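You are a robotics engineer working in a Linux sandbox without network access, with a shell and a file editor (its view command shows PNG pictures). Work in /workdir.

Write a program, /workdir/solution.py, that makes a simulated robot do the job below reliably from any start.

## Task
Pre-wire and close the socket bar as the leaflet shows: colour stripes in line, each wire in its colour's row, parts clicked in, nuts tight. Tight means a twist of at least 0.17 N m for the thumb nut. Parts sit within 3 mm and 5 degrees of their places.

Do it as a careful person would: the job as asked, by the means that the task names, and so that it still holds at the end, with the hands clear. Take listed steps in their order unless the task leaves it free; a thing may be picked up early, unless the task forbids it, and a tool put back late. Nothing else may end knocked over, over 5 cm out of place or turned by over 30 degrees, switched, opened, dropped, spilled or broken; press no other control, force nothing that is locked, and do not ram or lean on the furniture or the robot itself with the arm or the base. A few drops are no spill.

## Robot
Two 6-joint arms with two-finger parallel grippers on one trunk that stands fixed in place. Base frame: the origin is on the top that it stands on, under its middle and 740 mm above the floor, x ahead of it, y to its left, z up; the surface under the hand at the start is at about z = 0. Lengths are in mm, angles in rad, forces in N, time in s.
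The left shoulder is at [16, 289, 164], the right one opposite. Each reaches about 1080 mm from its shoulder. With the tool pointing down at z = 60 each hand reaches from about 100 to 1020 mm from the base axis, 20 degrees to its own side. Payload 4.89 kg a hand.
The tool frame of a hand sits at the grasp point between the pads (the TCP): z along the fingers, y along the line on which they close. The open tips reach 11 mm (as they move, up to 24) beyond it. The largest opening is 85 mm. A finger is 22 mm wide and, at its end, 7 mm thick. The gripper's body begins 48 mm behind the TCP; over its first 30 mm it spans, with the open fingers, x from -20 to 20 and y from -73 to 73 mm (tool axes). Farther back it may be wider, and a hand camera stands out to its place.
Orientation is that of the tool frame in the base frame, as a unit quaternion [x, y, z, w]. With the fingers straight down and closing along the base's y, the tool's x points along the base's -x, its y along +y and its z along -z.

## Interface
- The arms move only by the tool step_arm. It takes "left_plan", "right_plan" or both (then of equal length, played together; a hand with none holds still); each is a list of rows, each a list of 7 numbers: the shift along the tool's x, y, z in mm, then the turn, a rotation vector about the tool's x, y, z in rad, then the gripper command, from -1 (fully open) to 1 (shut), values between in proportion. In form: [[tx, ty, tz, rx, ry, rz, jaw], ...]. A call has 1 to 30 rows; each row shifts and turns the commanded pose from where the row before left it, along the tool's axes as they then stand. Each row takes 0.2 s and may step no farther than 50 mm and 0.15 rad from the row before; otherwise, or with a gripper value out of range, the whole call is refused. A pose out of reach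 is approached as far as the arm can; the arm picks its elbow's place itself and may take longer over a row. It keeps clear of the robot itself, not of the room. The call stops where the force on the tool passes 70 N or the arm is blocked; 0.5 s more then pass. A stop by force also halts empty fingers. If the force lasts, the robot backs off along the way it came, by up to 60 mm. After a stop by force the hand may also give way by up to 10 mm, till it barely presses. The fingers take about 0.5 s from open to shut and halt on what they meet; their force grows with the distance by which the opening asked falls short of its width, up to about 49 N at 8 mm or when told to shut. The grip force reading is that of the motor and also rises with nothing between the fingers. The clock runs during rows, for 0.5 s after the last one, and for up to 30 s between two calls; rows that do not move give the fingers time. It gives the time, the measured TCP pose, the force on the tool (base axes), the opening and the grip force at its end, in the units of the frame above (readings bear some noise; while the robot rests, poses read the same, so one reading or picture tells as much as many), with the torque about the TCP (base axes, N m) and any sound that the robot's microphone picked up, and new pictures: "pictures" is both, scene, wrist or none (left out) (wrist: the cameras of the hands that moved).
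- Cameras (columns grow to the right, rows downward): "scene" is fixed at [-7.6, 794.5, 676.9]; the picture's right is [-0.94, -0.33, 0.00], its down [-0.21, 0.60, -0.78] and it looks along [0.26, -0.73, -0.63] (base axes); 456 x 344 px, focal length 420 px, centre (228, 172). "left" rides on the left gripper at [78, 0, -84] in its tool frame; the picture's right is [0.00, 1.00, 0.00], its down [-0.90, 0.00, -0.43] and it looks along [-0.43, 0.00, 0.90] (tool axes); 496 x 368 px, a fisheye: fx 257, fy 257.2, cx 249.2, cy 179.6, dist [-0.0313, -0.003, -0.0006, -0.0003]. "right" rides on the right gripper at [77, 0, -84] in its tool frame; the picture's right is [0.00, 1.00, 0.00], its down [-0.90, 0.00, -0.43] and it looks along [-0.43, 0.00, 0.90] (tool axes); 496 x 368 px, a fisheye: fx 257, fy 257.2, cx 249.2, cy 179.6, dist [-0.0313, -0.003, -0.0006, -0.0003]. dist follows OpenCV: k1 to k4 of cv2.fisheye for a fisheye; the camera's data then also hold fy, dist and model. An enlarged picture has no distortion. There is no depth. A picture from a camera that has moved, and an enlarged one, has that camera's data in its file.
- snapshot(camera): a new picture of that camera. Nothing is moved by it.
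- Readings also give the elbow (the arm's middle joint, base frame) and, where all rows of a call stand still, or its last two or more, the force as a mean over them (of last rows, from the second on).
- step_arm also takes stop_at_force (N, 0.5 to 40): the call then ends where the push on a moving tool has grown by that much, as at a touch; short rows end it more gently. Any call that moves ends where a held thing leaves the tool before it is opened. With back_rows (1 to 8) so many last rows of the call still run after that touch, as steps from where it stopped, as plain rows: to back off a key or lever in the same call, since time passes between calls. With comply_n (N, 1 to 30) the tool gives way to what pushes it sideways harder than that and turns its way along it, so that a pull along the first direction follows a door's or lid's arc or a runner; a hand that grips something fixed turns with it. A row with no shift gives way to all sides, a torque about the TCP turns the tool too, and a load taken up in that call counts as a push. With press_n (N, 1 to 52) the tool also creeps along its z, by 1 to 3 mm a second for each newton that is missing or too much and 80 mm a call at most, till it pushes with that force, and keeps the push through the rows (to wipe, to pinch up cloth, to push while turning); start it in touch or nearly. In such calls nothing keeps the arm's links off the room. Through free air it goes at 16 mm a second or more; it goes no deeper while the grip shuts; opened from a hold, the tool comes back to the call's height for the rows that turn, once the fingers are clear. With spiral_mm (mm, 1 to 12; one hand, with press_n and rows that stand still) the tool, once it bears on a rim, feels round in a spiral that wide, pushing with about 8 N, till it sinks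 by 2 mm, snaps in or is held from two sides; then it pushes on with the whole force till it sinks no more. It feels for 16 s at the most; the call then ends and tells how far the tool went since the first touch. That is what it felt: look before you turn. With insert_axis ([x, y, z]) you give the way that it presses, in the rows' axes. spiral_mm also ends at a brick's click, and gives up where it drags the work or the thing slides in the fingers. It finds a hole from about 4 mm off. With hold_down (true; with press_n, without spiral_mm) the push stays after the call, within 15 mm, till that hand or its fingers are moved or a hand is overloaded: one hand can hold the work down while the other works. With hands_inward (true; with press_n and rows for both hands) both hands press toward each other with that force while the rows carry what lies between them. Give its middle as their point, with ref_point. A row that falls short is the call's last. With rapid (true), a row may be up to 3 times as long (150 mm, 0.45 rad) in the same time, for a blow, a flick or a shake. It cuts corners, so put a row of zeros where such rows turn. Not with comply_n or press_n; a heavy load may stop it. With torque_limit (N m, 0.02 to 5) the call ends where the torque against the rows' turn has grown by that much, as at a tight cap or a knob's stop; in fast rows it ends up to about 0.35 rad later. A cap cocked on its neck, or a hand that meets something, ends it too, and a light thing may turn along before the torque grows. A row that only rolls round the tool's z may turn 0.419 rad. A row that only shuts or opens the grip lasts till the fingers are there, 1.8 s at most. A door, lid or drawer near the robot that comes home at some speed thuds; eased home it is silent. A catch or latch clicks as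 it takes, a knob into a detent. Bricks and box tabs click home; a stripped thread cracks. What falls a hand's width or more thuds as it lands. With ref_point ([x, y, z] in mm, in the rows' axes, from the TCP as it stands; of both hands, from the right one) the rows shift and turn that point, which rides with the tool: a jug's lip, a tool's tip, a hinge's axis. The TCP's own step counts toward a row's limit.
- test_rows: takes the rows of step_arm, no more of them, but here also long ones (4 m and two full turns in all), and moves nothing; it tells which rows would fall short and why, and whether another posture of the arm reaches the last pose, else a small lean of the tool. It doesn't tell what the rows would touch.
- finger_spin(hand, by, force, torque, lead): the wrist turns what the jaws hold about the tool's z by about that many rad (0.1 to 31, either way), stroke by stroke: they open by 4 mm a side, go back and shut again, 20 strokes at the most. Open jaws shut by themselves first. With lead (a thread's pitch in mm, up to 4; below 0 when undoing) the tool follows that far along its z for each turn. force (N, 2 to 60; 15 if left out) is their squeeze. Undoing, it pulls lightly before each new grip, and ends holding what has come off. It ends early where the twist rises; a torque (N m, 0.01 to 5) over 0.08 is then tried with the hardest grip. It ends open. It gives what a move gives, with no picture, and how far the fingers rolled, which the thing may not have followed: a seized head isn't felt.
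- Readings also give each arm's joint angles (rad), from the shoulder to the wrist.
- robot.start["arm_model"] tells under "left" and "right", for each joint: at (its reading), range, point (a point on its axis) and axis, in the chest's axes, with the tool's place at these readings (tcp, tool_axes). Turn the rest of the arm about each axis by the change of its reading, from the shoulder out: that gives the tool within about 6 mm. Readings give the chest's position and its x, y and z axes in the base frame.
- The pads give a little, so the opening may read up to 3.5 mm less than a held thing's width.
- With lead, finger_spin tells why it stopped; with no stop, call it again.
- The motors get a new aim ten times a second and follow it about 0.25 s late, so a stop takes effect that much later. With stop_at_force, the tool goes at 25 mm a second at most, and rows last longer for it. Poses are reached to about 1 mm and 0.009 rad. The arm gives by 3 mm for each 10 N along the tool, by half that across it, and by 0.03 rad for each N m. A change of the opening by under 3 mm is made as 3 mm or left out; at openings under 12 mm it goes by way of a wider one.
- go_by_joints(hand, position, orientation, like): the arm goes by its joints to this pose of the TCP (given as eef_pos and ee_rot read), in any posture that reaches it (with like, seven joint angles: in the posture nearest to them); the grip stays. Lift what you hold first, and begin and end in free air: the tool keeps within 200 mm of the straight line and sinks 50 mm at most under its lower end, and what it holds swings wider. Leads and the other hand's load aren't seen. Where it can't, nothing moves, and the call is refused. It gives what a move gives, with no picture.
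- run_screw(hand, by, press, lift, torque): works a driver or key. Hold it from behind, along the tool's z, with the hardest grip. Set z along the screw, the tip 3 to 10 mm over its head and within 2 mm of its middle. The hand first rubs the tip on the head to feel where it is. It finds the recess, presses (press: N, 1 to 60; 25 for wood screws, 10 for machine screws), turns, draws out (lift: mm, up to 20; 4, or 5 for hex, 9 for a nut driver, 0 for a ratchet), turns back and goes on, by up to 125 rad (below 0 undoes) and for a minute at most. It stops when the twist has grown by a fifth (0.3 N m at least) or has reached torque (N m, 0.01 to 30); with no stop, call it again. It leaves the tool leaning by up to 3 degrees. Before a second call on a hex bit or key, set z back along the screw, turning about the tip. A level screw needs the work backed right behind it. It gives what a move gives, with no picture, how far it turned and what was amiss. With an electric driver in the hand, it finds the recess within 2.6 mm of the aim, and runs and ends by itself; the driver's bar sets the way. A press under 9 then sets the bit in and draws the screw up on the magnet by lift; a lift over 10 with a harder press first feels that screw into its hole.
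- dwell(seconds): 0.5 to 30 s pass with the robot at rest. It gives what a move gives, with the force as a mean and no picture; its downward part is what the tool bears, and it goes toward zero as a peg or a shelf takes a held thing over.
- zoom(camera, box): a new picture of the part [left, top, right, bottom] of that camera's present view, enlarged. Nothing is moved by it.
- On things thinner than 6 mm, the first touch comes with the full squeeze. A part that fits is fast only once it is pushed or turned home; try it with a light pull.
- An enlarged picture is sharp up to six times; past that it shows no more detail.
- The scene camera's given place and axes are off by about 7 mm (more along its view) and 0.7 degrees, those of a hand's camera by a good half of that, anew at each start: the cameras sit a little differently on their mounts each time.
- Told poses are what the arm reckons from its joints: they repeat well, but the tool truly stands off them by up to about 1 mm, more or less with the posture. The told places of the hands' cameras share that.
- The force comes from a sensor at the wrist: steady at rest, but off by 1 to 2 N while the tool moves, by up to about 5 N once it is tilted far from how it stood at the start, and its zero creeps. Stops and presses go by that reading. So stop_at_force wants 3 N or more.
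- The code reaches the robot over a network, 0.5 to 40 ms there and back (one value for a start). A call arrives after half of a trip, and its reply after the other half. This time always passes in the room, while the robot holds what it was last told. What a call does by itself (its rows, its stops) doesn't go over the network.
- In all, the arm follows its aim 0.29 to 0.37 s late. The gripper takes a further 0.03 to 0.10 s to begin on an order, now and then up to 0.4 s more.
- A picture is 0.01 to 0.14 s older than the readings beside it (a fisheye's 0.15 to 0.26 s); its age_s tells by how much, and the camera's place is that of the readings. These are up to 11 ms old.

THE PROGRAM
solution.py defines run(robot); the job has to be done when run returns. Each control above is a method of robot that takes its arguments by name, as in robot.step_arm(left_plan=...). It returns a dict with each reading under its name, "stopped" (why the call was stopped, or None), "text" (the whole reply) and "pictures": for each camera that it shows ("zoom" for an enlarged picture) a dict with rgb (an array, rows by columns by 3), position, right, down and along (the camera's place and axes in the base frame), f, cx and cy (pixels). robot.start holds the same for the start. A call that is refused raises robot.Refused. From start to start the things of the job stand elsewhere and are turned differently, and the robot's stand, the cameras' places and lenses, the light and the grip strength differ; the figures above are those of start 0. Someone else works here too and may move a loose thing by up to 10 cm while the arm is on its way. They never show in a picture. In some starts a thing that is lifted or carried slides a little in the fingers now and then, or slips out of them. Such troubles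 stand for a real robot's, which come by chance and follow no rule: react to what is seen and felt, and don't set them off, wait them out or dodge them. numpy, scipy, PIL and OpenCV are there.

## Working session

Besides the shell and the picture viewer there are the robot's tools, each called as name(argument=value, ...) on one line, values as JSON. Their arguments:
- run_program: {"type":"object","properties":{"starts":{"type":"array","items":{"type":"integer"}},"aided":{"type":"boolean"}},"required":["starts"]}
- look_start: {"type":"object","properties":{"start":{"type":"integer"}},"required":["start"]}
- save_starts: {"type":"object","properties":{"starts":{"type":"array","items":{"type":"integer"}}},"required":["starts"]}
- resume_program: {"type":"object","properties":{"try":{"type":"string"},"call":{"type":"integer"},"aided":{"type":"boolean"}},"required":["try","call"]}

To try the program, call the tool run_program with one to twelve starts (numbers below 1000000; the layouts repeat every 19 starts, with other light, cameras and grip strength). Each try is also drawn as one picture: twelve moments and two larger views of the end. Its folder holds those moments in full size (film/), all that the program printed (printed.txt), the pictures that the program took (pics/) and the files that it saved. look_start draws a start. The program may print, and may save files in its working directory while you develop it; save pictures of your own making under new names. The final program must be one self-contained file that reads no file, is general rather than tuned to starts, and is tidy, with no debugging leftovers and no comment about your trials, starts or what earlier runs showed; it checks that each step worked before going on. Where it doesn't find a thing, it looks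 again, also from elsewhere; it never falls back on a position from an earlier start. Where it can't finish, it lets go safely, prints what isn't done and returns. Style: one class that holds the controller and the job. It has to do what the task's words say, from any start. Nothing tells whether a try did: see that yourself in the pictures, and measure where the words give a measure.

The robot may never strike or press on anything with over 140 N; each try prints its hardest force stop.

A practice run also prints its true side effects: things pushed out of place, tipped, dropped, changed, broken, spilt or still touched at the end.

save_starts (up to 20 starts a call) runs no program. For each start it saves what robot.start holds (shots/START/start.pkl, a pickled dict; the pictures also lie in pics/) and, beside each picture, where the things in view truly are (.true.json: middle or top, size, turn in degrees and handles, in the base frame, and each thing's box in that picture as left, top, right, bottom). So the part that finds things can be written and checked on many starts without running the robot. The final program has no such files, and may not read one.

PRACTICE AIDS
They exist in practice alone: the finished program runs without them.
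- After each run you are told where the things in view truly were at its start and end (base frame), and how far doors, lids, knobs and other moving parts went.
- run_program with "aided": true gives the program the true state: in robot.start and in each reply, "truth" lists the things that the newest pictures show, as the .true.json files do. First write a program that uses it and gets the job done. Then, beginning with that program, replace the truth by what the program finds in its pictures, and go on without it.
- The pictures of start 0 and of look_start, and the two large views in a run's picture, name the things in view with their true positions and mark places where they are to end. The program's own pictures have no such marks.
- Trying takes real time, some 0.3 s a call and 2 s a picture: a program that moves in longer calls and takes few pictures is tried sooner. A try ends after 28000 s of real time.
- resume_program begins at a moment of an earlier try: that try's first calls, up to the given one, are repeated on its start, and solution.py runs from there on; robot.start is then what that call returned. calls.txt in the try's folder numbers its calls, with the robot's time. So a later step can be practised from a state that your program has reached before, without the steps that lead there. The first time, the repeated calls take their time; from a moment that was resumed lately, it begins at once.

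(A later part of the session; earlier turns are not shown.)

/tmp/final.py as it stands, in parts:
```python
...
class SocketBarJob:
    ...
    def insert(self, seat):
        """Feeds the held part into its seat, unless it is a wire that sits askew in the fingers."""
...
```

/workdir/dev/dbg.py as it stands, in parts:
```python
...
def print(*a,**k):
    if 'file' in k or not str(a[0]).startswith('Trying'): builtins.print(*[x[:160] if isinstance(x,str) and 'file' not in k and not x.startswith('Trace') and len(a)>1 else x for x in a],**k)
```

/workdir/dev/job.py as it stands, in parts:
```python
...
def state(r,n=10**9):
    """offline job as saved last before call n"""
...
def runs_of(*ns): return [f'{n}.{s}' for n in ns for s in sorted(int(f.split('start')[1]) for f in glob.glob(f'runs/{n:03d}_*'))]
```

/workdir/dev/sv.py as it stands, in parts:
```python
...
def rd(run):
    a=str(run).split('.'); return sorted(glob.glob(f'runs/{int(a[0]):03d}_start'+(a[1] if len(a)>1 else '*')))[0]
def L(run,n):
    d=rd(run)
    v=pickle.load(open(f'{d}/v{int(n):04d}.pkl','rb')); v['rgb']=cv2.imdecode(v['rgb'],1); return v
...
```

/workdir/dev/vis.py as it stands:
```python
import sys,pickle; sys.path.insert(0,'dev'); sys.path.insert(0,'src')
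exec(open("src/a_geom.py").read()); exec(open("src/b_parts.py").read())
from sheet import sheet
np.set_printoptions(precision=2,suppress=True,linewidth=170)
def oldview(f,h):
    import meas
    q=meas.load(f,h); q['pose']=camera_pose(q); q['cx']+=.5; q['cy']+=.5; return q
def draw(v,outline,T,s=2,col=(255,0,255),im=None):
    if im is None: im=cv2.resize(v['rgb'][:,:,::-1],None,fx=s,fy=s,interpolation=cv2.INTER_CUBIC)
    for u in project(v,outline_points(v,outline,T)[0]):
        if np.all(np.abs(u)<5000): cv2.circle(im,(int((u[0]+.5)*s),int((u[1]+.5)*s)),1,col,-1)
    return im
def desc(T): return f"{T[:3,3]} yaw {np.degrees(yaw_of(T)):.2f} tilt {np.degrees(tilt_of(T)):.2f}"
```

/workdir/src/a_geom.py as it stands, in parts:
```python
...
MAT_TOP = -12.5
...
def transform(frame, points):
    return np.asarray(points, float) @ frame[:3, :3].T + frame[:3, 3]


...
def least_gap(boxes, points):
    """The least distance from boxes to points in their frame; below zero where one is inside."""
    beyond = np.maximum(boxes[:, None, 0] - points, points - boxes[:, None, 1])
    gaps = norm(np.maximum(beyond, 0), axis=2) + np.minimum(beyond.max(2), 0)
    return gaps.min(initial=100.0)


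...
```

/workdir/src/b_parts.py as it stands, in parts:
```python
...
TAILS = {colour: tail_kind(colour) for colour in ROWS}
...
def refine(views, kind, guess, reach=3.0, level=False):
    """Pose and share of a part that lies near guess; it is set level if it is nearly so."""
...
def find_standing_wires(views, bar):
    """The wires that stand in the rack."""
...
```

```bash
cd /workdir && cat dev/sv.py | head -50; cat dev/dbg.py; cat dev/lp.py
```

```text
import sys; sys.path.insert(0,'dev')
from vis import *
import glob
def rd(run):
    a=str(run).split('.'); return sorted(glob.glob(f'runs/{int(a[0]):03d}_start'+(a[1] if len(a)>1 else '*')))[0]
def L(run,n):
    d=rd(run)
    v=pickle.load(open(f'{d}/v{int(n):04d}.pkl','rb')); v['rgb']=cv2.imdecode(v['rgb'],1); return v
def nums(run): return sorted(int(f[-8:-4]) for f in glob.glob(rd(run)+'/v[0-9]*.pkl'))
def lab(v,t):
    im=v['rgb'][:,:,::-1].copy() if isinstance(v,dict) else v; cv2.putText(im,str(t),(4,22),0,.8,(255,0,255),2); return im
if __name__=='__main__':
    run,cols,scale=sys.argv[1],int(sys.argv[2]),float(sys.argv[3]); ns=[]
    for a in sys.argv[4:] or ['0-9999']:
        lo,hi=(a.split('-')*2)[:2]; ns+=[n for n in nums(run) if int(lo)<=n<=int(hi)]
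    sheet([lab(L(run,n),n) for n in ns],cols=cols,scale=scale)
def gridded(v,plane,half,cell=.08,tick=5):
    im,g=rectify(v,plane,half,cell); im=im[::-1,:,::-1].astype(np.uint8).copy(); H=im.shape[0]
    for x in np.arange(-(half[0]//tick)*tick,half[0]+.1,tick):
        for y in np.arange(-(half[1]//tick)*tick,half[1]+.1,tick):
            cv2.drawMarker(im,(int(round((x+half[0])/cell)),H-1-int(round((y+half[1])/cell))),(255,0,255) if x or y else (0,255,255),0,7)
    return im


import pickle, time, sys, traceback
np.set_printoptions(precision=2,suppress=True,linewidth=170)
def desc(T): return f"{T[:3,3]} r{np.degrees(rotvec_of(upright((0,0,0),-yaw_of(T))@T))[:2]} yaw {np.degrees(yaw_of(T)):.2f}"
class Spy:
    """logs every call to log.txt"""
    def __init__(s,robot):
        s._r=robot; s.start=robot.start; s.Refused=robot.Refused; s.n=0; s.log=open('log.txt','w',buffering=1)
    def __getattr__(s,name):
        f=getattr(s._r,name)
        def call(**k):
            r=f(**k); s.n+=1
            if 'truth' in r: s.truth=r['truth']
            if name in('zoom','test_rows') and 'heard' in r['text']: print('NOTE heard in',name,r['text'].partition('heard')[2][:40],file=s.log)
            if name=='test_rows':
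                if 'fall short' in r['text']: print(f'#{s.n} test',r['text'][:200].replace('\n',' '),file=s.log)
                return r
            if name in('zoom','snapshot'):
                if 'truth' in r: s.truth=r['truth']
                return r
            hs=[h for h in HANDS if h+'_plan' in k or k.get('hand')==h] or HANDS
            known=('time','chest','head','left_','right_','left joints','right joints','stopped','pictures')
            extra=[l for l in r['text'].split('\n') if not l.startswith(known)]
            opts={a:b for a,b in k.items() if not a.endswith('_plan') and a!='hand'}
            for h in hs:
                q=Rotation.from_quat(r[h+'_ee_rot']).as_matrix()
                print(f"#{s.n} {r['time']:.0f}s {name[:4]} {h[0]} {r[h+'_eef_pos']} y{np.degrees(np.arctan2(-q[0,1],q[1,1])):.1f} t{np.degrees(np.arccos(min(1,-q[2,2]))):.1f} F{r[h+'_ft_force']} o{r[h+'_opening']} g{r[h+'_grip_force']}",opts or '',r['stopped'] or '',*extra,file=s.log)
            return r
        return call
class Dbg(SocketBarJob):
    def say(s,*a): print('  ',*[desc(x) if isinstance(x,np.ndarray) and x.shape==(4,4) else round(float(x),2) if isinstance(x,float) else x for x in a],file=s.robot.log)
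    def tell(s,*names):
        T=s.robot.__dict__.get('truth')
        if T:
            T=T['things'] if isinstance(T,dict) else T
            for t in T:
                if any(n in t['name'] for n in names): s.say('TRUE',t['name'],t['centre'],t['yaw'],t['tilt'])
            s.say('BELIEF bar',s.bar,*(['held',transform(s.tool()@s.held.pose,s.held.kind.extent.mean(0))] if s.held else []))
    def zoom(s,*a,**k):
        v=super().zoom(*a,**k)
        d=dict(v); d['rgb']=cv2.imencode('.png',v['rgb'])[1]; d['hand']=s.hand; d['mount']=s.mount[s.hand]; d['bar']=s.bar; d['point']=a[0]; d['width']=s.width(); d['truth']=s.robot.__dict__.get('truth')
        pickle.dump(d,open(f'v{s.robot.n:04d}.pkl','wb')); s.say('view',s.robot.n); return v
    def save(s):
        d={k:v for k,v in s.__dict__.items() if k not in('robot','state','loose','fitted','held','grip','slots')}; d['slots_']=[(p.kind.name,p.pose) for p in s.slots]
        d['loose']=[(p.kind.name,p.pose) for p in s.loose]; d['fitted']=[(p.kind.name,p.pose) for p in s.fitted]
        with open('states.pkl','ab') as f: pickle.dump((s.robot.n,d),f)
        s.say('SAVED at call',s.robot.n)
    @classmethod
    def restore(cls,robot,run,n):
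        import glob
        a=str(run).split('.')
        s=cls.__new__(cls); f=open(glob.glob(f'/workdir/runs/{int(a[0]):03d}_start'+(a[1] if len(a)>1 else '*')+'/states.pkl')[0],'rb')
        while True:
            try: m,d=pickle.load(f)
            except EOFError: break
            if m>n: break
            s.__dict__.update(d); at=m
        assert at==n,(at,n)
        K={k.name:k for k,_ in STEPS}
        s.loose=[Part(K[k],T) for k,T in s.loose]; s.fitted=[Part(K[k],T) for k,T in s.fitted]; s.held=s.grip=s.lost=None; s.slots=[Part(K[k],T) for k,T in s.__dict__.pop('slots_',[])]; s.loose.sort(key=lambda p: distance(p.pose,s.bar)) if int(a[0])<39 else 0
        if 'latched' not in s.__dict__: s.latched=0; s.latched=s.unlatched()
        s.state=robot.start; s.robot=Spy(robot); s.robot.n=n; return s
import builtins
def print(*a,**k):
    if 'file' in k or not str(a[0]).startswith('Trying'): builtins.print(*[x[:160] if isinstance(x,str) and 'file' not in k and not x.startswith('Trace') and len(a)>1 else x for x in a],**k)
import sys,time; sys.path.insert(0,'dev')
from job import *
for r in sys.argv[1:]:
    n=[int(l.split()[-1]) for l in open(rd(r)+'/log.txt') if 'SAVED' in l][4]
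    j=state(r,n); out=[]
    for kind,seat in STEPS[4:13]:
        p=[q for q in j.loose if q.kind is kind][-1]
        for i in range(3):
            cost,hand,grip,roll,goal,last=next(j.moves(p,seat)); j.hand=hand
            out.append(f"{hand[0]}{'f' if grip.width<5 else 'a'}{cost:.0f}"+('' if last else f'>{goal[:2,3].round()}')+(f"/{np.pi-tilt_of(goal@grip.tool):.1f}" if tilt_of(goal@grip.tool)<3.1 else '')+(f"({grip.tool[1,3]:.0f},{grip.tool[2,3]:.0f})" if grip.width>5 else ''))
            j.loose.remove(p); j.slots.append(Part(kind,inv(j.bar)@upright(p.pose[:3,3],yaw_of(p.pose))))
            if last: break
            p=Part(kind,j.bar@goal); j.loose.append(p)
        j.fitted.append(Part(kind,seat))
    print(r,j.bar[:2,3].round(),*out)
```

```bash
cd /workdir && cat > dev/sw.py <<'EOF'
"""shares of the standing wires in the rack surveys"""
import sys; sys.path.insert(0,'dev')
from job import *
from multiprocessing import Pool
def surveys(r):
    ns=[];last=None;out=[]
    for l in open(rd(r)+'/log.txt'):
        m=re.match(r'\s+view (\d+)',l)
        if m: ns.append(int(m[1]))
        if l.split()[:1]==['wire'] and ns[-1]!=last: last=ns[-1]; out.append(ns[-2:])
    return out
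def one(r):
    txt=[]
    for ns in surveys(r)[:4]:
        V=[L(r,n) for n in ns]
        W=find_standing_wires(V,V[0]['bar'])
        txt.append(f"{r} {ns} "+' '.join(f"{p.kind.name[0]}{p.kind.name[-4]}{refine(V,p.kind,p.pose,1.0)[1]:.2f}" for p in W))
    return '\n'.join(txt)
if __name__=='__main__':
    with Pool(8) as P:
        for t in P.map(one,runs_of(*map(int,sys.argv[1:]))): print(t)
EOF
nproc; OMP_NUM_THREADS=1 timeout 550 python3 dev/sw.py 55 57
```

```text
2
55.220 [70, 73] gl0.92 gl0.94 gl0.87 gt0.84 rl0.90 rl0.89 rl0.90 rt0.74 bl0.84 bl0.84 bl0.85 bt0.93
55.221 [69, 72] gl0.94 gl0.91 gl0.94 gt0.99 rl0.95 rl0.94 rl0.91 rt0.98 bl0.97 bl0.96 bl0.93 bt1.00
55.222 [70, 73] gl0.73 gl0.74 gl0.73 gt0.67 rl0.62 rl0.70 rl0.73 rt0.65 bl0.75 bl0.73 bl0.76 bt0.72
55.223 [69, 72] gl0.76 gl0.73 gl0.70 gt0.63 rl0.66 rl0.73 rl0.70 rt0.54 bl0.72 bl0.70 bl0.85 bt0.67
55.224 [69, 72] gl0.80 gl0.84 gl0.85 gt0.78 rl0.79 rl0.80 rl0.80 rt0.73 bl0.88 bl0.84 bl0.88 bt0.90
55.225 [69, 72] gl0.82 gl0.84 gl0.75 gt0.75 rl0.77 rl0.85 rl0.78 rt0.67 bl0.85 bl0.79 bl0.91 bt0.85
55.226 [69, 72] gl0.94 gl0.97 gl0.95 gt0.70 rl0.85 rl0.82 rl0.88 rt0.88 bl0.96 bl0.96 bl0.92 bt1.00
55.229 [70, 73] gl0.84 gl0.85 gl0.88 gt0.98 rl0.87 rl0.82 rl0.86 rt0.64 bl0.92 bl0.91 bl0.91 bt0.95
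55.232 [69, 72] gl0.95 gl0.94 gl0.94 gt0.96 rl0.96 rl0.98 rl0.91 rt0.98 bl0.97 bl0.95 bl0.96 bt0.97
55.233 [70, 73] gl0.85 gl0.87 gl0.88 gt0.77 rl0.81 rl0.89 rl0.79 rt0.71 bl0.77 bl0.77 bl0.85 bt0.75
55.235 [69, 72] gl0.94 gl0.96 gl0.98 gt1.00 rl0.92 rl0.98 rl0.98 rt1.00 bl0.98 bl0.97 bl0.98 bt0.97
55.238 [69, 72] gl0.91 gl0.93 gl0.92 gt0.94 rl0.97 rl0.96 rl0.92 rt0.98 bl0.93 bl0.95 bl0.90 bt0.97
57.240 [69, 72] gl0.93 gl0.95 gl0.96 gt0.75 rl0.83 rl0.88 rl0.81 rt0.98 bl0.96 bl0.95 bl0.94 bt0.99
57.241 [70, 73] gl0.78 gl0.64 gl0.62 gt0.64 rl0.67 rl0.72 rl0.74 rt0.53 bl0.73 bl0.73 bl0.74 bt0.56
57.242 [69, 72] gl0.95 gl0.96 gl0.95 gt0.95 rl0.95 rl0.97 rl0.89 rt0.95 bl0.97 bl0.96 bl0.96 bt0.96
57.243 [69, 72] gl0.96 gl0.94 gl0.98 gt1.00 rl0.91 rl0.97 rl0.96 rt1.00 bl0.96 bl0.97 bl0.92 bt1.00
57.243 [441, 444] gt0.99 rt1.00 bl0.94 bl0.88 bt0.99
57.244 [69, 72] gl0.94 gl0.96 gl0.94 gt0.98 rl0.96 rl0.93 rl0.90 rt1.00 bl0.95 bl0.96 bl0.96 bt1.00
57.245 [69, 72] gl0.96 gl0.92 gl0.93 gt0.91 rl0.90 rl0.90 rl0.95 rt1.00 bl0.89 bl0.93 bl0.93 bt1.00
57.246 [69, 72] gl0.84 gl0.83 gl0.85 gt0.93 rl0.79 rl0.78 rl0.76 rt0.67 bl0.65 bl0.68 bl0.79 bt0.69
57.247 [69, 72] gl0.76 gl0.70 gl0.73 gt0.68 rl0.75 rl0.74 rl0.74 rt0.60 bl0.71 bl0.75 bl0.82 bt0.66
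57.248 [70, 73] gl0.73 gl0.72 gl0.74 gt0.98 rl0.78 rl0.80 rl0.79 rt0.50 bl0.72 bl0.66 bl0.65 bt0.53
57.249 [69, 72] gl0.93 gl0.94 gl0.96 gt0.90 rl0.95 rl0.96 rl0.90 rt1.00 bl0.94 bl0.90 bl0.94 bt1.00
57.249 [464, 467] gt0.69 rt0.66 bl0.74 bl0.87 bt0.67
57.249 [489, 492] gt0.87 rl0.35 rt0.97 bl0.92 bl0.95 bt0.99
57.249 [503, 506] gt0.72 rt0.72 bl0.73 bl0.81 bt0.74
57.256 [69, 72] gl0.96 gl0.95 gl0.94 gt0.98 rl0.98 rl0.98 rl0.89 rt0.98 bl0.97 bl0.97 bl0.97 bt1.00
57.257 [69, 72] gl0.86 gl0.83 gl0.81 gt0.74 rl0.82 rl0.79 rl0.85 rt0.87 bl0.95 bl0.89 bl0.89 bt0.84
```

```bash
cd /workdir && for f in $(grep -l "link has turned" runs/0[45]*/log.txt); do echo "== $f"; awk '/plan .* link/{p=$0} /^#/{prev2=prev; prev=$0} /link has turned/{print substr(p,1,150); print substr(prev2,1,130); print substr(prev,1,130); c=6; next} c>0&&/^#/{ if (c<=4) print substr($0,1,170); c--}' $f; done 2>/dev/null | head -90
```

```text
== runs/044_start1/log.txt
   plan red link left last True cost 3.53 w 27.3 lean 0.06 0.0 roll 0 [-0.   -0.   36.51] [-48.   15.    4.9] r[0. 0.] yaw 180.00
#332 496s step l [285.2, -178.2, 76.1] y0.2 t0.4 F[0.0, 0.0, 0.3] o25.5 g38.7  
#333 498s step l [286.2, -177.3, 72.8] y0.2 t0.2 F[-0.8, 2.3, 3.4] o3.7 g34.4 {'stop_at_force': 11} stopped in row 5 (left hand): 
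#336 508s step l [282.0, 129.3, 47.7] y0.2 t0.4 F[-0.1, 0.2, 0.9] o3.7 g34.6 {'stop_at_force': 4} stopped in row 23 (left hand): the force on the tool changed by as much 
#337 509s step l [282.0, 129.4, 47.7] y0.2 t0.4 F[-0.4, 0.5, 0.5] o3.7 g34.7  
#338 510s step l [282.0, 129.5, 47.7] y0.2 t0.6 F[-0.2, -0.1, 0.1] o12.9 g0.1  
#339 512s step l [281.4, 129.3, 103.5] y0.2 t0.5 F[-0.3, 0.0, -0.6] o12.9 g0.1  
== runs/044_start10/log.txt
   plan red link left last True cost 3.48 w 27.3 lean 0.06 0.0 roll 0 [-0.    0.   39.81] [48.  15.   4.9] r[0. 0.] yaw 0.00
#334 496s step l [289.0, 116.0, 75.2] y0.5 t0.6 F[-1.3, 0.2, 3.6] o26.8 g45.9  
#335 504s step l [286.3, 124.7, 68.2] y-1.6 t6.6 F[0.2, -0.6, 1.6] o3.6 g41.3 {'press_n': 20, 'spiral_mm': 3, 'insert_axis': [0.00
#338 514s step l [281.5, 329.6, 49.6] y-1.6 t6.7 F[0.7, -0.2, 0.6] o3.6 g41.5 {'stop_at_force': 4} stopped in row 23 (left hand): the force on the tool changed by as much
#339 515s step l [281.5, 329.6, 49.6] y-1.6 t6.7 F[1.0, -0.2, 0.3] o3.6 g41.7  
#340 517s step l [281.5, 329.6, 49.6] y-1.6 t6.7 F[0.2, -0.1, -0.2] o12.7 g0.2  
#341 518s step l [281.4, 329.6, 104.9] y-1.5 t6.7 F[0.4, 0.2, -0.5] o12.7 g0.2  
== runs/046_start10/log.txt
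   plan green link left last True cost 3.48 w 27.3 lean 0.07 0.0 roll 0 [-0.    0.   39.81] [-48.    0.    4.9] r[0. 0.] yaw 0.00
#310 488s step l [277.3, -132.4, 103.2] y0.6 t4.0 F[0.0, -0.5, -0.2] o27.6 g45.7  
#311 491s step l [300.9, 21.3, 100.9] y0.0 t0.3 F[-0.5, 0.0, 0.3] o3.6 g41.3  
#314 501s step l [281.8, 329.2, 53.2] y-89.9 t0.4 F[0.6, -0.1, 0.7] o3.6 g41.7 {'stop_at_force': 4} stopped in row 22 (left hand): the force on the tool changed by as muc
#315 502s step l [281.7, 329.2, 53.2] y-89.9 t0.3 F[-0.1, -0.3, -0.1] o3.6 g41.1  
#316 503s step l [281.7, 329.2, 53.2] y-89.9 t0.4 F[-0.1, -0.2, 0.3] o12.7 g0.0  
#317 504s step l [281.5, 328.9, 108.5] y-89.9 t0.3 F[-0.1, 0.0, -0.1] o12.7 g0.0  
== runs/046_start16/log.txt
   plan blue link left last True cost 2.2 w 27.3 lean 0.06 0.0 roll 0 [ 0.   -4.   39.81] [ 48.  -15.    4.9] r[0. 0.] yaw 0.00
#365 559s step l [317.3, 18.9, 79.5] y19.0 t0.1 F[0.0, -1.1, 0.1] o25.9 g49.2  
#366 562s step l [317.6, 18.4, 69.4] y19.0 t0.1 F[0.6, -0.7, 0.9] o3.1 g45.4 {'stop_at_force': 11} stopped in row 8 (left hand): t
#369 572s step l [338.4, 229.7, 42.0] y19.0 t0.1 F[0.3, -0.5, 1.2] o3.1 g45.0 {'stop_at_force': 4} stopped in row 25 (left hand): the force on the tool changed by as much
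#370 573s step l [338.4, 229.7, 42.0] y19.0 t0.1 F[0.1, -0.7, 0.6] o3.1 g45.1  
#371 574s step l [338.4, 229.7, 42.0] y19.0 t0.1 F[0.1, -0.9, 0.5] o12.8 g0.1  
#372 576s step l [338.6, 229.9, 98.1] y19.0 t0.1 F[0.4, -0.9, -0.8] o12.8 g0.1  
== runs/049_start204/log.txt
   plan blue link right last True cost 3.34 w 27.3 lean 0.05 0.0 roll 0 [-0.    0.   39.81] [  0.  -15.    4.9] r[0. 0.] yaw 0.00
#366 529s step r [321.9, -132.0, 103.7] y-0.3 t2.5 F[0.1, 0.2, 0.2] o27.5 g42.6  
#367 533s step r [315.9, 69.7, 100.4] y-0.5 t0.1 F[0.2, 0.0, 0.8] o3.5 g37.6  
#370 543s step r [280.6, 349.6, 54.0] y-0.3 t0.3 F[0.0, -0.4, 0.7] o3.5 g37.7 {'stop_at_force': 4} stopped in row 21 (right hand): the force on the tool changed by as muc
#371 544s step r [280.6, 349.6, 54.0] y-0.3 t0.3 F[0.1, -0.2, 0.4] o3.5 g37.3  
#372 545s step r [280.6, 349.5, 54.0] y-0.3 t0.3 F[-0.1, -0.2, 0.3] o12.8 g0.0  
#373 546s step r [280.9, 349.6, 109.4] y-0.3 t0.3 F[0.1, -0.1, -0.3] o12.8 g0.0  
== runs/055_start221/log.txt
   plan red link left last True cost 3.5 w 27.3 lean 0.06 0.0 roll 0 [-0.    0.   39.81] [48.  15.   4.9] r[0. 0.] yaw 0.00
#301 440s step l [232.8, -236.1, 103.2] y0.1 t3.1 F[0.3, 0.6, 0.1] o27.5 g44.3  
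#302 444s step l [284.8, 67.7, 101.5] y0.0 t0.2 F[0.0, 0.5, 0.5] o3.6 g39.8  
#305 453s step l [319.9, 278.4, 52.7] y-0.0 t0.0 F[-0.2, 0.5, 1.0] o3.6 g39.4 {'stop_at_force': 4} stopped in row 21 (left hand): the force on the tool changed by as much
#306 454s step l [320.0, 278.4, 52.7] y-0.0 t0.0 F[0.3, 0.5, 0.9] o3.6 g39.5  
#307 455s step l [320.0, 278.4, 52.6] y-0.0 t0.0 F[0.0, 0.5, 0.5] o12.8 g0.1  
#308 456s step l [319.9, 279.1, 107.9] y-0.0 t0.0 F[0.6, 0.4, -0.5] o12.8 g0.1  
== runs/055_start232/log.txt
   plan blue link right last True cost 3.55 w 27.3 lean 0.08 0.0 roll 0 [-0.    0.   39.81] [  0.  -15.    4.9] r[0. 0.] yaw 0.00
#405 597s step r [327.5, -132.0, 103.0] y-0.2 t5.0 F[-0.2, 0.4, -1.1] o27.5 g49.9  
#406 601s step r [313.8, 68.7, 101.5] y-0.3 t0.1 F[-0.5, 0.1, -0.2] o3.6 g45.5  
#409 611s step r [398.8, 328.4, 55.5] y-0.3 t0.1 F[-0.3, 0.4, 0.0] o3.6 g45.7 {'stop_at_force': 4} stopped in row 21 (right hand): the force on the tool changed by as muc
#410 612s step r [398.8, 328.4, 55.5] y-0.3 t0.2 F[-0.6, 0.3, -0.5] o3.6 g45.5  
#411 613s step r [398.8, 328.4, 55.4] y-0.3 t0.2 F[-0.7, 0.2, -0.5] o12.8 g0.0  
#412 614s step r [398.8, 328.3, 110.3] y-0.3 t0.0 F[-0.5, 1.0, -0.7] o12.8 g0.0  
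== runs/055_start233/log.txt
   plan red link right last True cost 3.5 w 27.3 lean 0.07 0.0 roll 0 [-0.    0.   39.81] [48.  15.   4.9] r[0. 0.] yaw 0.00
#398 616s step r [181.7, -135.9, 103.5] y-0.3 t3.8 F[0.2, -0.3, 0.0] o27.5 g41.6  
#399 620s step r [234.2, 169.4, 100.1] y-0.1 t0.2 F[0.1, -0.6, 0.2] o3.6 g37.8  
#402 632s step r [227.7, 380.4, 51.6] y-180.0 t0.2 F[-0.1, -0.3, 1.2] o3.6 g37.0 {'stop_at_force': 4} stopped in row 23 (right hand): the force on the tool changed by as 
#403 633s step r [227.7, 380.4, 51.6] y-180.0 t0.2 F[-0.1, -0.3, 0.7] o3.6 g37.6  
#404 634s step r [227.7, 380.4, 51.5] y-180.0 t0.1 F[-0.2, -0.2, 0.4] o12.8 g0.0  
#405 636s step r [227.8, 380.1, 106.9] y-180.0 t0.2 F[-0.2, -0.7, -0.4] o12.8 g0.1  
== runs/057_start243/log.txt
   plan red link left last True cost 3.25 w 27.3 lean 0.07 0.0 roll 0 [-0.    0.   36.51] [-48.   15.    4.9] r[0. 0.] yaw 0.00
#353 558s step l [232.5, -233.2, 100.1] y0.3 t3.6 F[0.1, -0.4, -0.4] o27.5 g37.2  
#354 560s step l [287.1, -80.3, 96.7] y0.2 t0.1 F[0.1, -0.5, 0.6] o3.5 g33.1  
#357 571s step l [279.8, 228.0, 49.7] y0.2 t0.3 F[0.5, -0.4, 1.0] o3.5 g33.1 {'stop_at_force': 4} stopped in row 23 (left hand): the force on the tool changed by as much 
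#358 572s step l [279.7, 228.0, 49.7] y0.2 t0.3 F[0.5, -0.4, 0.9] o3.5 g33.9  
#359 573s step l [279.7, 228.0, 49.8] y0.2 t0.3 F[0.0, -1.0, 1.1] o12.8 g0.0  
#360 574s step l [279.2, 228.6, 105.2] y0.2 t0.3 F[0.7, -0.1, -0.5] o12.8 g0.0  
== runs/057_start245/log.txt
   plan red link right last True cost 3.38 w 27.3 lean 0.06 0.0 roll 0 [-0.    0.   39.81] [48.  15.   4.9] r[0. 0.] yaw 0.00
#333 498s step r [232.0, -185.4, 103.0] y-0.5 t3.9 F[-0.9, 0.0, -0.1] o27.6 g45.7  
#334 502s step r [283.7, 118.1, 101.0] y-0.1 t0.3 F[-0.5, -0.2, 0.4] o3.6 g41.5  
#337 512s step r [277.4, 330.5, 54.5] y-0.1 t0.3 F[-0.9, 0.3, 1.1] o3.6 g41.3 {'stop_at_force': 4} stopped in row 21 (right hand): the force on the tool changed by as muc
#338 513s step r [277.4, 330.5, 54.5] y-0.1 t0.3 F[-1.1, 0.5, 0.6] o3.6 g41.5  
#339 514s step r [277.4, 330.5, 54.4] y-0.1 t0.3 F[-1.0, 0.4, 0.4] o12.8 g0.0  
#340 516s step r [277.2, 330.4, 110.2] y-0.1 t0.3 F[-0.5, 0.3, -0.4] o12.8 g0.0  
== runs/057_start249/log.txt
   plan red link left last True cost 3.52 w 27.3 lean 0.06 0.0 roll 0 [-0.    0.   39.81] [48.  15.   4.9] r[0. 0.] yaw 0.00
#340 527s step l [187.6, -236.0, 102.7] y0.1 t2.9 F[0.2, -0.2, 0.1] o27.6 g40.1  
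#341 531s step l [234.9, 68.8, 100.6] y-0.0 t0.3 F[-0.1, -0.2, 0.2] o3.6 g36.5  
#344 543s step l [229.3, 280.4, 58.4] y90.2 t0.3 F[-0.1, 0.2, 0.0] o3.6 g36.4 {'stop_at_force': 4} 
#345 544s step l [229.3, 280.4, 58.4] y90.2 t0.3 F[-0.3, -0.1, 0.1] o3.6 g36.4  
#346 545s step l [229.3, 280.4, 58.4] y90.2 t0.3 F[-0.2, -0.2, 0.0] o12.8 g0.0  
#347 546s step l [229.1, 281.0, 113.1] y90.2 t0.2 F[-0.2, -0.2, -0.3] o12.8 g0.2  
   plan red link left last True cost 3.58 w 27.3 lean 0.07 0.0 roll 0 [-0.    0.   39.81] [-48.   15.    4.9] r[0. 0.] yaw 0.00
#415 651s step l [235.1, -28.7, 75.5] y0.1 t0.3 F[-0.1, -0.1, 0.7] o27.2 g41.0 {'stop_at_force': 11} stopped in row 7 (left hand):
```

```bash
cd /workdir && cat > /tmp/c.py <<'EOF'
import glob,re,collections
C=collections.Counter(); S=collections.defaultdict(list)
for f in sorted(glob.glob('runs/0[45]*/log.txt')):
    g=None
    for l in open(f):
        m=re.match(r'\s+plan \w+ (\w+) .* w (\S+) lean (\S+) .*roll \S+ \[(.*?)\]',l)
        if m:
            ng=(m[1],m[2],round(float(m[4].split()[2]),1)) if float(m[3])<.3 else None
            g=ng
        if g and g[0]=='link':
            if l.split()[:1]==['locate']: C[g,'pick']+=1
            if 'has turned' in l: C[g,'turn']+=1
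            if 'slipped out' in l: C[g,'out']+=1
            m=re.match(r'\s+held \[(.*?)\] r\[(.*?)\] yaw (\S+) (\S+)',l)
            if m:
                z=float(m[1].split()[2]); y=float(m[3])
                if abs(z)>2 or abs(y)>5: S[g].append((f[5:18],round(z,1),round(y),m[4]))
for k in sorted(C): print(k,C[k])
for k in S: print(k,S[k])
EOF
python3 /tmp/c.py
```

```text
(('link', '27.3', 18.0), 'out') 2
(('link', '27.3', 18.0), 'pick') 4
(('link', '27.3', 36.5), 'pick') 54
(('link', '27.3', 36.5), 'turn') 2
(('link', '27.3', 39.8), 'pick') 322
(('link', '27.3', 39.8), 'turn') 10
(('link', '3.3', 40.1), 'pick') 181
(('link', '3.3', 40.4), 'pick') 5
('link', '27.3', 39.8) [('044_start10/l', 10.1, 0, '0.83'), ('046_start1/lo', -0.0, 19, '0.92'), ('046_start16/l', -0.8, 19, '1.0'), ('047_start10/l', 0.1, 18, '0.99'), ('050_start216/', -0.2, 16, '0.95'), ('055_start232/', -1.9, 10, '0.9'), ('057_start245/', 0.7, -13, '0.95')]
('link', '3.3', 40.1) [('044_start12/l', -2.0, 0, '0.97'), ('044_start18/l', 2.2, 0, '0.97'), ('050_start210/', -3.1, 0, '0.85'), ('050_start219/', -2.2, 0, '0.92'), ('055_start220/', -2.5, 0, '0.71'), ('057_start244/', 2.5, 0, '0.89')]
```

```bash
cd /workdir && rm -rf /tmp/src_58 && cp -r src /tmp/src_58 && sed -n 140,404p src/a_geom.py
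```

```text
def edge_points(each):
    """Points along the edges of a box."""
    return np.vstack([np.linspace(a, b, int(norm(b - a) / 3) + 2)
                      for a, b in combinations(corners([each]), 2) if np.sum(a != b) == 1])


def least_gap(boxes, points):
    """The least distance from boxes to points in their frame; below zero where one is inside."""
    beyond = np.maximum(boxes[:, None, 0] - points, points - boxes[:, None, 1])
    gaps = norm(np.maximum(beyond, 0), axis=2) + np.minimum(beyond.max(2), 0)
    return gaps.min(initial=100.0)


def hidden_by(frame, boxes, eye, points):
    eye, points = transform(inv(frame), eye), transform(inv(frame), points)
    crossings = (boxes[:, :, None] - eye) / (points - eye + 1e-9)
    enter, leave = crossings.min(1).max(2), crossings.max(1).min(2)
    return np.any((enter < leave) & (enter < 1) & (enter > 0), 0)


def arm_length(height):
    """How far from its base an arm can hold its wrist at a height."""
    return 925 - (height - 250) ** 2 / 950


def tip_reach(opening):
    """How far the finger tips stand beyond the TCP."""
    return np.sqrt(57.0 ** 2 - (opening / 2 - 6.2) ** 2) - 33.0


def gripper_boxes(opening, closing_to=85.0):
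    """Fingers with the room that they sweep, linkage, body, camera and wrist in the tool frame."""
    shut, inner = min(opening, closing_to) / 2, opening / 2
    tip = tip_reach(2 * shut)
    finger = [(11, 6.5, (tip - 38, tip)), (8, 13.5, (tip - 44, tip - 6.5)),
              (14, 20, (tip - 44, tip - 39))]
    boxes = [box(x, sorted((s * shut, s * (inner + y))), z) for x, y, z in finger for s in (1, -1)]
    return np.array(boxes + [box(14, inner + 32, (-48, tip - 44)),
                             box(19, min(73, inner + 42), (-60, tip - 55)),
                             box(20, 73, (-100, -48)), box((-56, 100), 20, (-123, -80)),
                             box(45, 45, (-310, -95))])


# ---------------------------------------------------------------- cameras
# A view is a picture with its camera's true pose and the solids that may hide things in it.

def camera_pose(picture):
    result = shift(*picture["position"])
    axes = np.column_stack([picture["right"], picture["down"], picture["along"]])
    result[:3, :3] = Rotation.from_matrix(axes).as_matrix()
    return result


def project(view, points):
    x, y, z = np.moveaxis((points - view["pose"][:3, 3]) @ view["pose"][:3, :3], -1, 0)
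    if view.get("model") == "fisheye":
        radius = np.hypot(x, y) + 1e-9
        angle = np.arctan2(radius, z)
        bent = angle * (1 + sum(k * angle ** (2 * i + 2) for i, k in enumerate(view["dist"])))
        x, y = x * bent / radius, y * bent / radius
    else:
        x, y = x / np.maximum(z, 1), y / np.maximum(z, 1)
    return np.stack([view["cx"] - 0.5 + view["f"] * x,
                     view["cy"] - 0.5 + view.get("fy", view["f"]) * y], -1)


def point_at(view, pixel, height):
    """The point at a height that a pixel of an enlarged picture shows."""
    eye = view["pose"][:3, 3]
    ray = view["pose"][:3, :3] @ (*(pixel - (view["cx"], view["cy"])), view["f"])
    return eye + ray * (height - eye[2]) / ray[2]


def sample(image, pixels):
    pixels = pixels.astype(np.float32)
    return cv2.remap(image, pixels[..., 0], pixels[..., 1], cv2.INTER_LINEAR)


def in_sight(view, points, solids=(), margin=2):
    pixels, size = project(view, points), np.array(view["rgb"].shape[1::-1])
    seen = np.all((pixels > margin) & (pixels < size - 1 - margin), -1)
    for frame, boxes in [*view["solids"], *solids]:
        seen &= ~hidden_by(frame, boxes, view["pose"][:3, 3], points)
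    return seen


def pixel_size(view, point):
    return norm(point - view["pose"][:3, 3]) / view["f"]


def rectify(view, plane, half_size, cell):
    """The view laid flat on a plane's xy, black where it shows nothing, and each cell's place."""
    xs, ys = (np.arange(-half, half + cell / 2, cell) for half in half_size)
    grid = np.stack(np.meshgrid(xs, ys, [0.0]), -1)[:, :, 0]
    points = transform(plane, grid)
    seen = in_sight(view, points.reshape(-1, 3)).reshape(*grid.shape[:2], 1)
    return (sample(view["rgb"], project(view, points)) + np.float32(0.1)) * seen, grid


def covered_by(view, solids):
    """The pixels of a view that lie within the outlines of solids."""
    covered = np.zeros(view["rgb"].shape[:2], np.uint8)
    for frame, each in solids:
        points = transform(frame, edge_points(each))
        points = points[transform(inv(view["pose"]), points)[:, 2] > 20]
        if len(points):
            cv2.fillConvexPoly(covered, cv2.convexHull(project(view, points).astype(np.int32)), 1)
    return covered > 0


def colour_strength(image, colour):
    red, green, blue = np.moveaxis(np.log(image.astype(np.float32) + 12), -1, 0)
    if colour == "red":
        return np.minimum((red - np.maximum(green, blue)) / 0.38, (red + blue - 2 * green) / 0.5)
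    if colour == "blue":
        return np.minimum((blue - red) / 0.62, (blue - green) / 0.18)
    return np.minimum((green - red) / 0.55, (green - blue) / 0.12)


def blobs(mask, grid, smallest, largest):
    """The cells, in plane coordinates, of every patch of the mask whose area is within limits."""
    count, labels, stats, _ = cv2.connectedComponentsWithStats(mask.astype(np.uint8))
    area = stats[:, cv2.CC_STAT_AREA] * (grid[0, 1, 0] - grid[0, 0, 0]) ** 2
    return [grid[labels == i] for i in range(1, count) if smallest <= area[i] <= largest]


# ---------------------------------------------------------------- outlines and their fit
# An outline is an array of rows: a point, the edge's direction there, and a signed radius that is
# zero for a sharp edge and otherwise stands for one flank of a round rod.

def line(start, end, radius=0.0, gap=1.0):
    start, end = np.array(start, float), np.array(end, float)
    count = max(2, int(norm(end - start) / gap))
    points = np.linspace(start, end, count)
    flanks = (radius, -radius) if radius else (0.0,)
    return np.vstack([np.c_[points, np.tile([*unit(end - start), r], (count, 1))] for r in flanks])


def circle(x, y, z, radius, count=16, start=0.0, end=2 * np.pi):
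    angle = start + (np.arange(count) + 0.5) * (end - start) / count
    cos, sin, zero = np.cos(angle), np.sin(angle), np.zeros(count)
    return np.c_[x + radius * cos, y + radius * sin, zero + z, -sin, cos, zero, zero]


def rectangle(x, y, z, length, width, corner=1.5, gap=1.0):
    a, b = length / 2, width / 2
    return np.vstack([line((x - a + corner, y + s * b, z), (x + a - corner, y + s * b, z), gap=gap)
                      for s in (1, -1)] +
                     [line((x + s * a, y - b + corner, z), (x + s * a, y + b - corner, z), gap=gap)
                      for s in (1, -1)])


def rounded(z, length, width, radius):
    """A rectangle round the z axis whose corners are arcs."""
    arcs = [circle(x * (length / 2 - radius), y * (width / 2 - radius), z, radius, 6,
                   i * np.pi / 2, (i + 1) * np.pi / 2)
            for i, (x, y) in enumerate(((1, 1), (-1, 1), (-1, -1), (1, -1)))]
    return np.vstack([rectangle(0, 0, z, length, width, radius - 0.1), *arcs])


def moved(outline, frame):
    return np.c_[transform(frame, outline[:, :3]), outline[:, 3:6] @ frame[:3, :3].T, outline[:, 6]]


def outline_points(view, outline, frame):
    points = transform(frame, outline[:, :3])
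    along = outline[:, 3:6] @ frame[:3, :3].T
    across = unit(np.cross(along, points - view["pose"][:3, 3]))
    return points + across * outline[:, 6:], along, across


def edge_image(view, colour):
    """The smoothed picture, with a further channel that brings out a wire's colour, and its grain."""
    if ("edges", colour) not in view:
        image = np.sqrt(view["rgb"].astype(np.float32) + 8)
        if colour:
            image = np.dstack([0.6 * image, 5 * np.clip(colour_strength(view["rgb"], colour), 0.3, 1.3)])
        image = cv2.GaussianBlur(image, (0, 0), 1.0)
        view["edges", colour] = image, np.median(norm(image[:, 2:] - image[:, :-2], axis=2))
    return view["edges", colour]


def find_edges(view, outline, frame, reach, colour=None):
    """For each outline point: the nearby edge's pixel, its normal in pixels a mm, and its worth."""
    points, along, across = outline_points(view, outline, frame)
    pixels = project(view, points)
    tangent = unit(project(view, points + 0.1 * along) - pixels)
    normal = tangent[:, ::-1] * (1, -1)
    normal *= np.sum((project(view, points + across) - pixels) * normal, 1, keepdims=True)
    step = 0.7 / np.median(norm(normal, axis=1))
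    offsets = np.arange(-int(reach / step) - 3, int(reach / step) + 4) * step
    image, grain = edge_image(view, colour)
    profile = sample(image, pixels[:, None] + offsets[:, None] * normal[:, None])
    rise = profile[:, 2:] - profile[:, :-2]
    slope = norm(rise, axis=2)
    if colour:
        slope *= rise[..., 3] * np.sign(outline[:, 6:]) < 0.05
    offsets = offsets[1:-1]
    peaks = (slope[:, 1:-1] >= slope[:, :-2]) & (slope[:, 1:-1] > slope[:, 2:])
    merit = np.sqrt(slope[:, 1:-1]) * peaks * np.exp(-0.7 * (offsets[1:-1] / reach) ** 2)
    best, index = merit.argmax(1) + 1, np.arange(len(points))
    before, peak, after = slope[index, best - 1], slope[index, best], slope[index, best + 1]
    found = offsets[best] + step * 0.5 * (after - before) / (2 * peak - before - after + 1e-6)
    worth = np.clip(peak / 0.5, 0, 1) * (peak > max(0.1, 2.1 * grain)) * (merit.max(1) > 0)
    return pixels + np.clip(found, -2 * reach, 2 * reach)[:, None] * normal, normal, worth


def edge_errors(view, outline, frame, edges):
    pixels, normal, _ = edges
    miss = project(view, outline_points(view, outline, frame)[0]) - pixels
    return np.sum(miss * normal, 1) / np.sum(normal ** 2, 1)


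@dataclass
class Shape:
    """An outline, the boxes with which the thing hides parts of it, and a wire's colour."""
    outline: np.ndarray
    body: np.ndarray = None
    colour: str = None

    def visible(self, view, frame):
        solids = [] if self.body is None else [(frame, self.body)]
        return self.outline[in_sight(view, outline_points(view, self.outline, frame)[0], solids, 8)]


EVIDENCE = 600.0
FREE = (20, 20, 20, 0.5, 0.5, 0.5)
LEVEL = (20, 20, 20, 0, 0, 0.5)


def fit(views, shape, guess, slack=FREE, reaches=(2.0, 1.0, 0.5), pivot=np.eye(4)):
    """Pose near guess at which a shape lies on the views' edges, and the share of it that does.

    slack tells how far the pose may well differ from guess, along and about the axes of pivot, a
    frame within the shape.
    """
    slack, change = np.array(slack, float), np.zeros(6)
    before, after = guess @ pivot, inv(pivot)

    def placed(values):
        return before @ pose(*(values * slack).reshape(2, 3)) @ after

    def misses(values):
        frame = placed(values)
        return np.concatenate([edge_errors(v, o, frame, e) for (v, o), e in zip(seen, edges)])

    for reach in reaches:
        seen = [(view, shape.visible(view, placed(change))) for view in views]
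        seen = [(view, part) for view, part in seen if len(part) > 10]
        if not seen:
            return guess, 0.0
        edges = [find_edges(view, part, placed(change), reach, shape.colour) for view, part in seen]
        worth = np.concatenate([e[2] for e in edges])
        for widths in reach * np.geomspace(0.8, 0.25, 8).reshape(2, 4):
            errors, step = misses(change), np.zeros(6)
            slopes = np.column_stack([misses(change + nudge) - errors for nudge in 1e-3 * np.eye(6)]) * 1e3
            for width in widths:
                weights = EVIDENCE / len(worth) * worth / (1 + ((errors + slopes @ step) / width) ** 2) ** 2
                weighted = slopes.T * weights
                step = -np.linalg.solve(weighted @ slopes + np.eye(6), weighted @ errors + change)
            change = change + step
    close = max(0.42, pixel_size(views[0], before[:3, 3]))
    matched = (np.abs(misses(change)) < close) & (worth > 0)
    return placed(change), matched.sum() / max(len(matched), 0.2 * len(shape.outline))
```

```bash
cd /workdir && cat > /tmp/f.py <<'EOF'
import sys,time; sys.path.insert(0,'dev')
from job import *
seen=set()
for r in runs_of(57,55,50):
    lay=int(r.split('.')[1])%19
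    if lay in seen: continue
    sv=[int(l.split()[-1]) for l in open(rd(r)+'/log.txt') if 'SAVED' in l]
    if len(sv)<11: continue
    seen.add(lay)
    j=state(r,sv[10])
    solids = [(inv(frame) @ j.bar, each[None]) for frame, each in j.solids()[2:]]
    P=list(product(range(-340, 340, 20), range(-160, 40, 20), [MAT_TOP]))
    R=np.array([min(least_gap(each, transform(frame, [p])) for frame, each in solids) for p in P]); P=np.array(P)
    m=P[:,0]<-150
    i=R[m].argmax()
    print(r,lay,j.bar[:2,3].round(),'best',P[R.argmax()][:2],R.max().round(),'near rack',P[m][i][:2],R[m][i].round(),[(p.kind.name[-4:],*transform(inv(j.bar),p.middle)[:2].round().astype(int).tolist()) for p in j.loose if not p.kind.is_wire],[(p.kind.name[0],*transform(inv(j.bar),p.middle)[:2].round().astype(int).tolist()) for p in j.loose if p.kind in TAILS.values()])
EOF
python3 /tmp/f.py
```

```text
57.240 12 [300.  19.] best [260. -20.] 100.0 near rack [-180. -140.] 65.0 [('over', 21, -140), (' nut', -216, -64), ('bush', 217, -140), (' nut', -300, -176)] [('g', -348, 22), ('b', -349, -23), ('r', -348, 67)]
57.241 13 [299. 119.] best [260.   0.] 100.0 near rack [-340. -100.] 58.0 [('over', -30, -113), (' nut', -209, -56), ('bush', 222, -107), (' nut', -277, -137)] [('g', -350, 21), ('b', -350, -24), ('r', -351, 66)]
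57.242 14 [301.  69.] best [280.  20.] 100.0 near rack [-260. -140.] 85.0 [('over', 21, -139), (' nut', 136, -79), ('bush', 215, -87), (' nut', -367, -143)] [('g', -349, 23), ('b', -349, -22), ('r', -349, 68)]
57.243 15 [302. -32.] best [260.  20.] 100.0 near rack [-240. -140.] 78.0 [(' nut', -91, -73), ('over', 22, -139), ('bush', 221, -105), (' nut', -314, -202)] [('g', -348, 25), ('b', -348, -20), ('r', -348, 69)]
57.244 16 [298. -30.] best [260. -40.] 100.0 near rack [-200. -120.] 68.0 [('over', 20, -143), (' nut', -126, -78), ('bush', 216, -174), (' nut', -271, -161)] [('g', -351, 19), ('b', -351, -26), ('r', -351, 64)]
57.245 17 [299.  70.] best [ 260. -100.] 100.0 near rack [-260. -140.] 85.0 [('bush', 111, -69), ('over', 20, -140), (' nut', -155, -81), (' nut', -343, -73)] [('g', -350, 21), ('b', -351, -24), ('r', -351, 66)]
57.246 18 [300. -31.] best [ 260. -100.] 100.0 near rack [-340. -140.] 98.0 [('over', 11, -77), ('bush', -20, -180), (' nut', -149, -178), (' nut', -248, -206)] [('g', -350, 21), ('b', -350, -24), ('r', -350, 66)]
57.247 0 [299. -28.] best [260.  20.] 100.0 near rack [-240. -140.] 78.0 [(' nut', -77, -91), ('over', 48, -169), ('bush', 192, -86), (' nut', -332, -131)] [('g', -352, 20), ('b', -352, -25), ('r', -353, 65)]
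57.248 1 [ 299. -128.] best [ 260. -100.] 100.0 near rack [-340. -120.] 78.0 [('bush', 82, -80), ('over', 20, -140), (' nut', -248, -145), (' nut', -212, -194)] [('g', -351, 20), ('b', -351, -25), ('r', -352, 65)]
57.249 2 [251.  20.] best [260. -20.] 100.0 near rack [-260. -140.] 85.0 [(' nut', -108, -74), ('over', 19, -139), ('bush', 214, -140), (' nut', -363, -93)] [('g', -351, 24), ('b', -351, -21), ('r', -350, 68)]
57.256 9 [300.  68.] best [260. -20.] 100.0 near rack [-240. -140.] 78.0 [('over', 44, -125), (' nut', 107, -205), ('bush', 216, -140), (' nut', -338, -129)] [('g', -349, 23), ('b', -349, -22), ('r', -349, 67)]
57.257 10 [299.  71.] best [260.   0.] 100.0 near rack [-340. -140.] 90.0 [('bush', 34, -64), (' nut', -163, -78), ('over', 136, -127), (' nut', -248, -192)] [('g', -351, 19), ('b', -351, -26), ('r', -351, 64)]
55.220 11 [301. 119.] best [260. -20.] 100.0 near rack [-240. -140.] 78.0 [('over', 21, -140), (' nut', -156, -92), ('bush', 216, -140), (' nut', -338, -160)] [('g', -349, 23), ('b', -349, -22), ('r', -350, 67)]
55.232 4 [299.  69.] best [ 260. -100.] 100.0 near rack [-220. -120.] 78.0 [(' nut', -103, -66), ('bush', 123, -66), ('over', 21, -142), (' nut', -319, -94)] [('g', -349, 21), ('b', -349, -24), ('r', -349, 66)]
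55.233 5 [249. 121.] best [260. -20.] 100.0 near rack [-300. -160.] 59.0 [('over', 19, -141), ('bush', 197, -137), (' nut', -210, -163), (' nut', -330, -93)] [('b', -352, -23), ('g', -351, 22), ('r', -351, 67)]
55.235 7 [301. -31.] best [260.   0.] 100.0 near rack [-260. -100.] 58.0 [('over', 22, -140), ('bush', 151, -73), (' nut', -182, -153), (' nut', -326, -139)] [('g', -349, 23), ('b', -349, -22), ('r', -349, 68)]
50.212 3 [249.  20.] best [280.  20.] 100.0 near rack [-240. -120.] 78.0 [('over', 20, -141), (' nut', -152, -64), ('bush', 187, -64), (' nut', -325, -165)] [('g', -351, 20), ('b', -351, -24), ('r', -351, 66)]
50.215 6 [299. 121.] best [ 240. -100.] 100.0 near rack [-340. -160.] 39.0 [('bush', 92, -176), ('over', -170, -110), (' nut', -160, -190), (' nut', -363, -97)] [('g', -351, 21), ('b', -351, -24), ('r', -351, 66)]
50.217 8 [249.  21.] best [260.  20.] 100.0 near rack [-340. -140.] 96.0 [(' nut', -106, -64), ('over', -24, -128), ('bush', 205, -111), (' nut', -229, -160)] [('g', -351, 21), ('b', -351, -24), ('r', -351, 66)]
```

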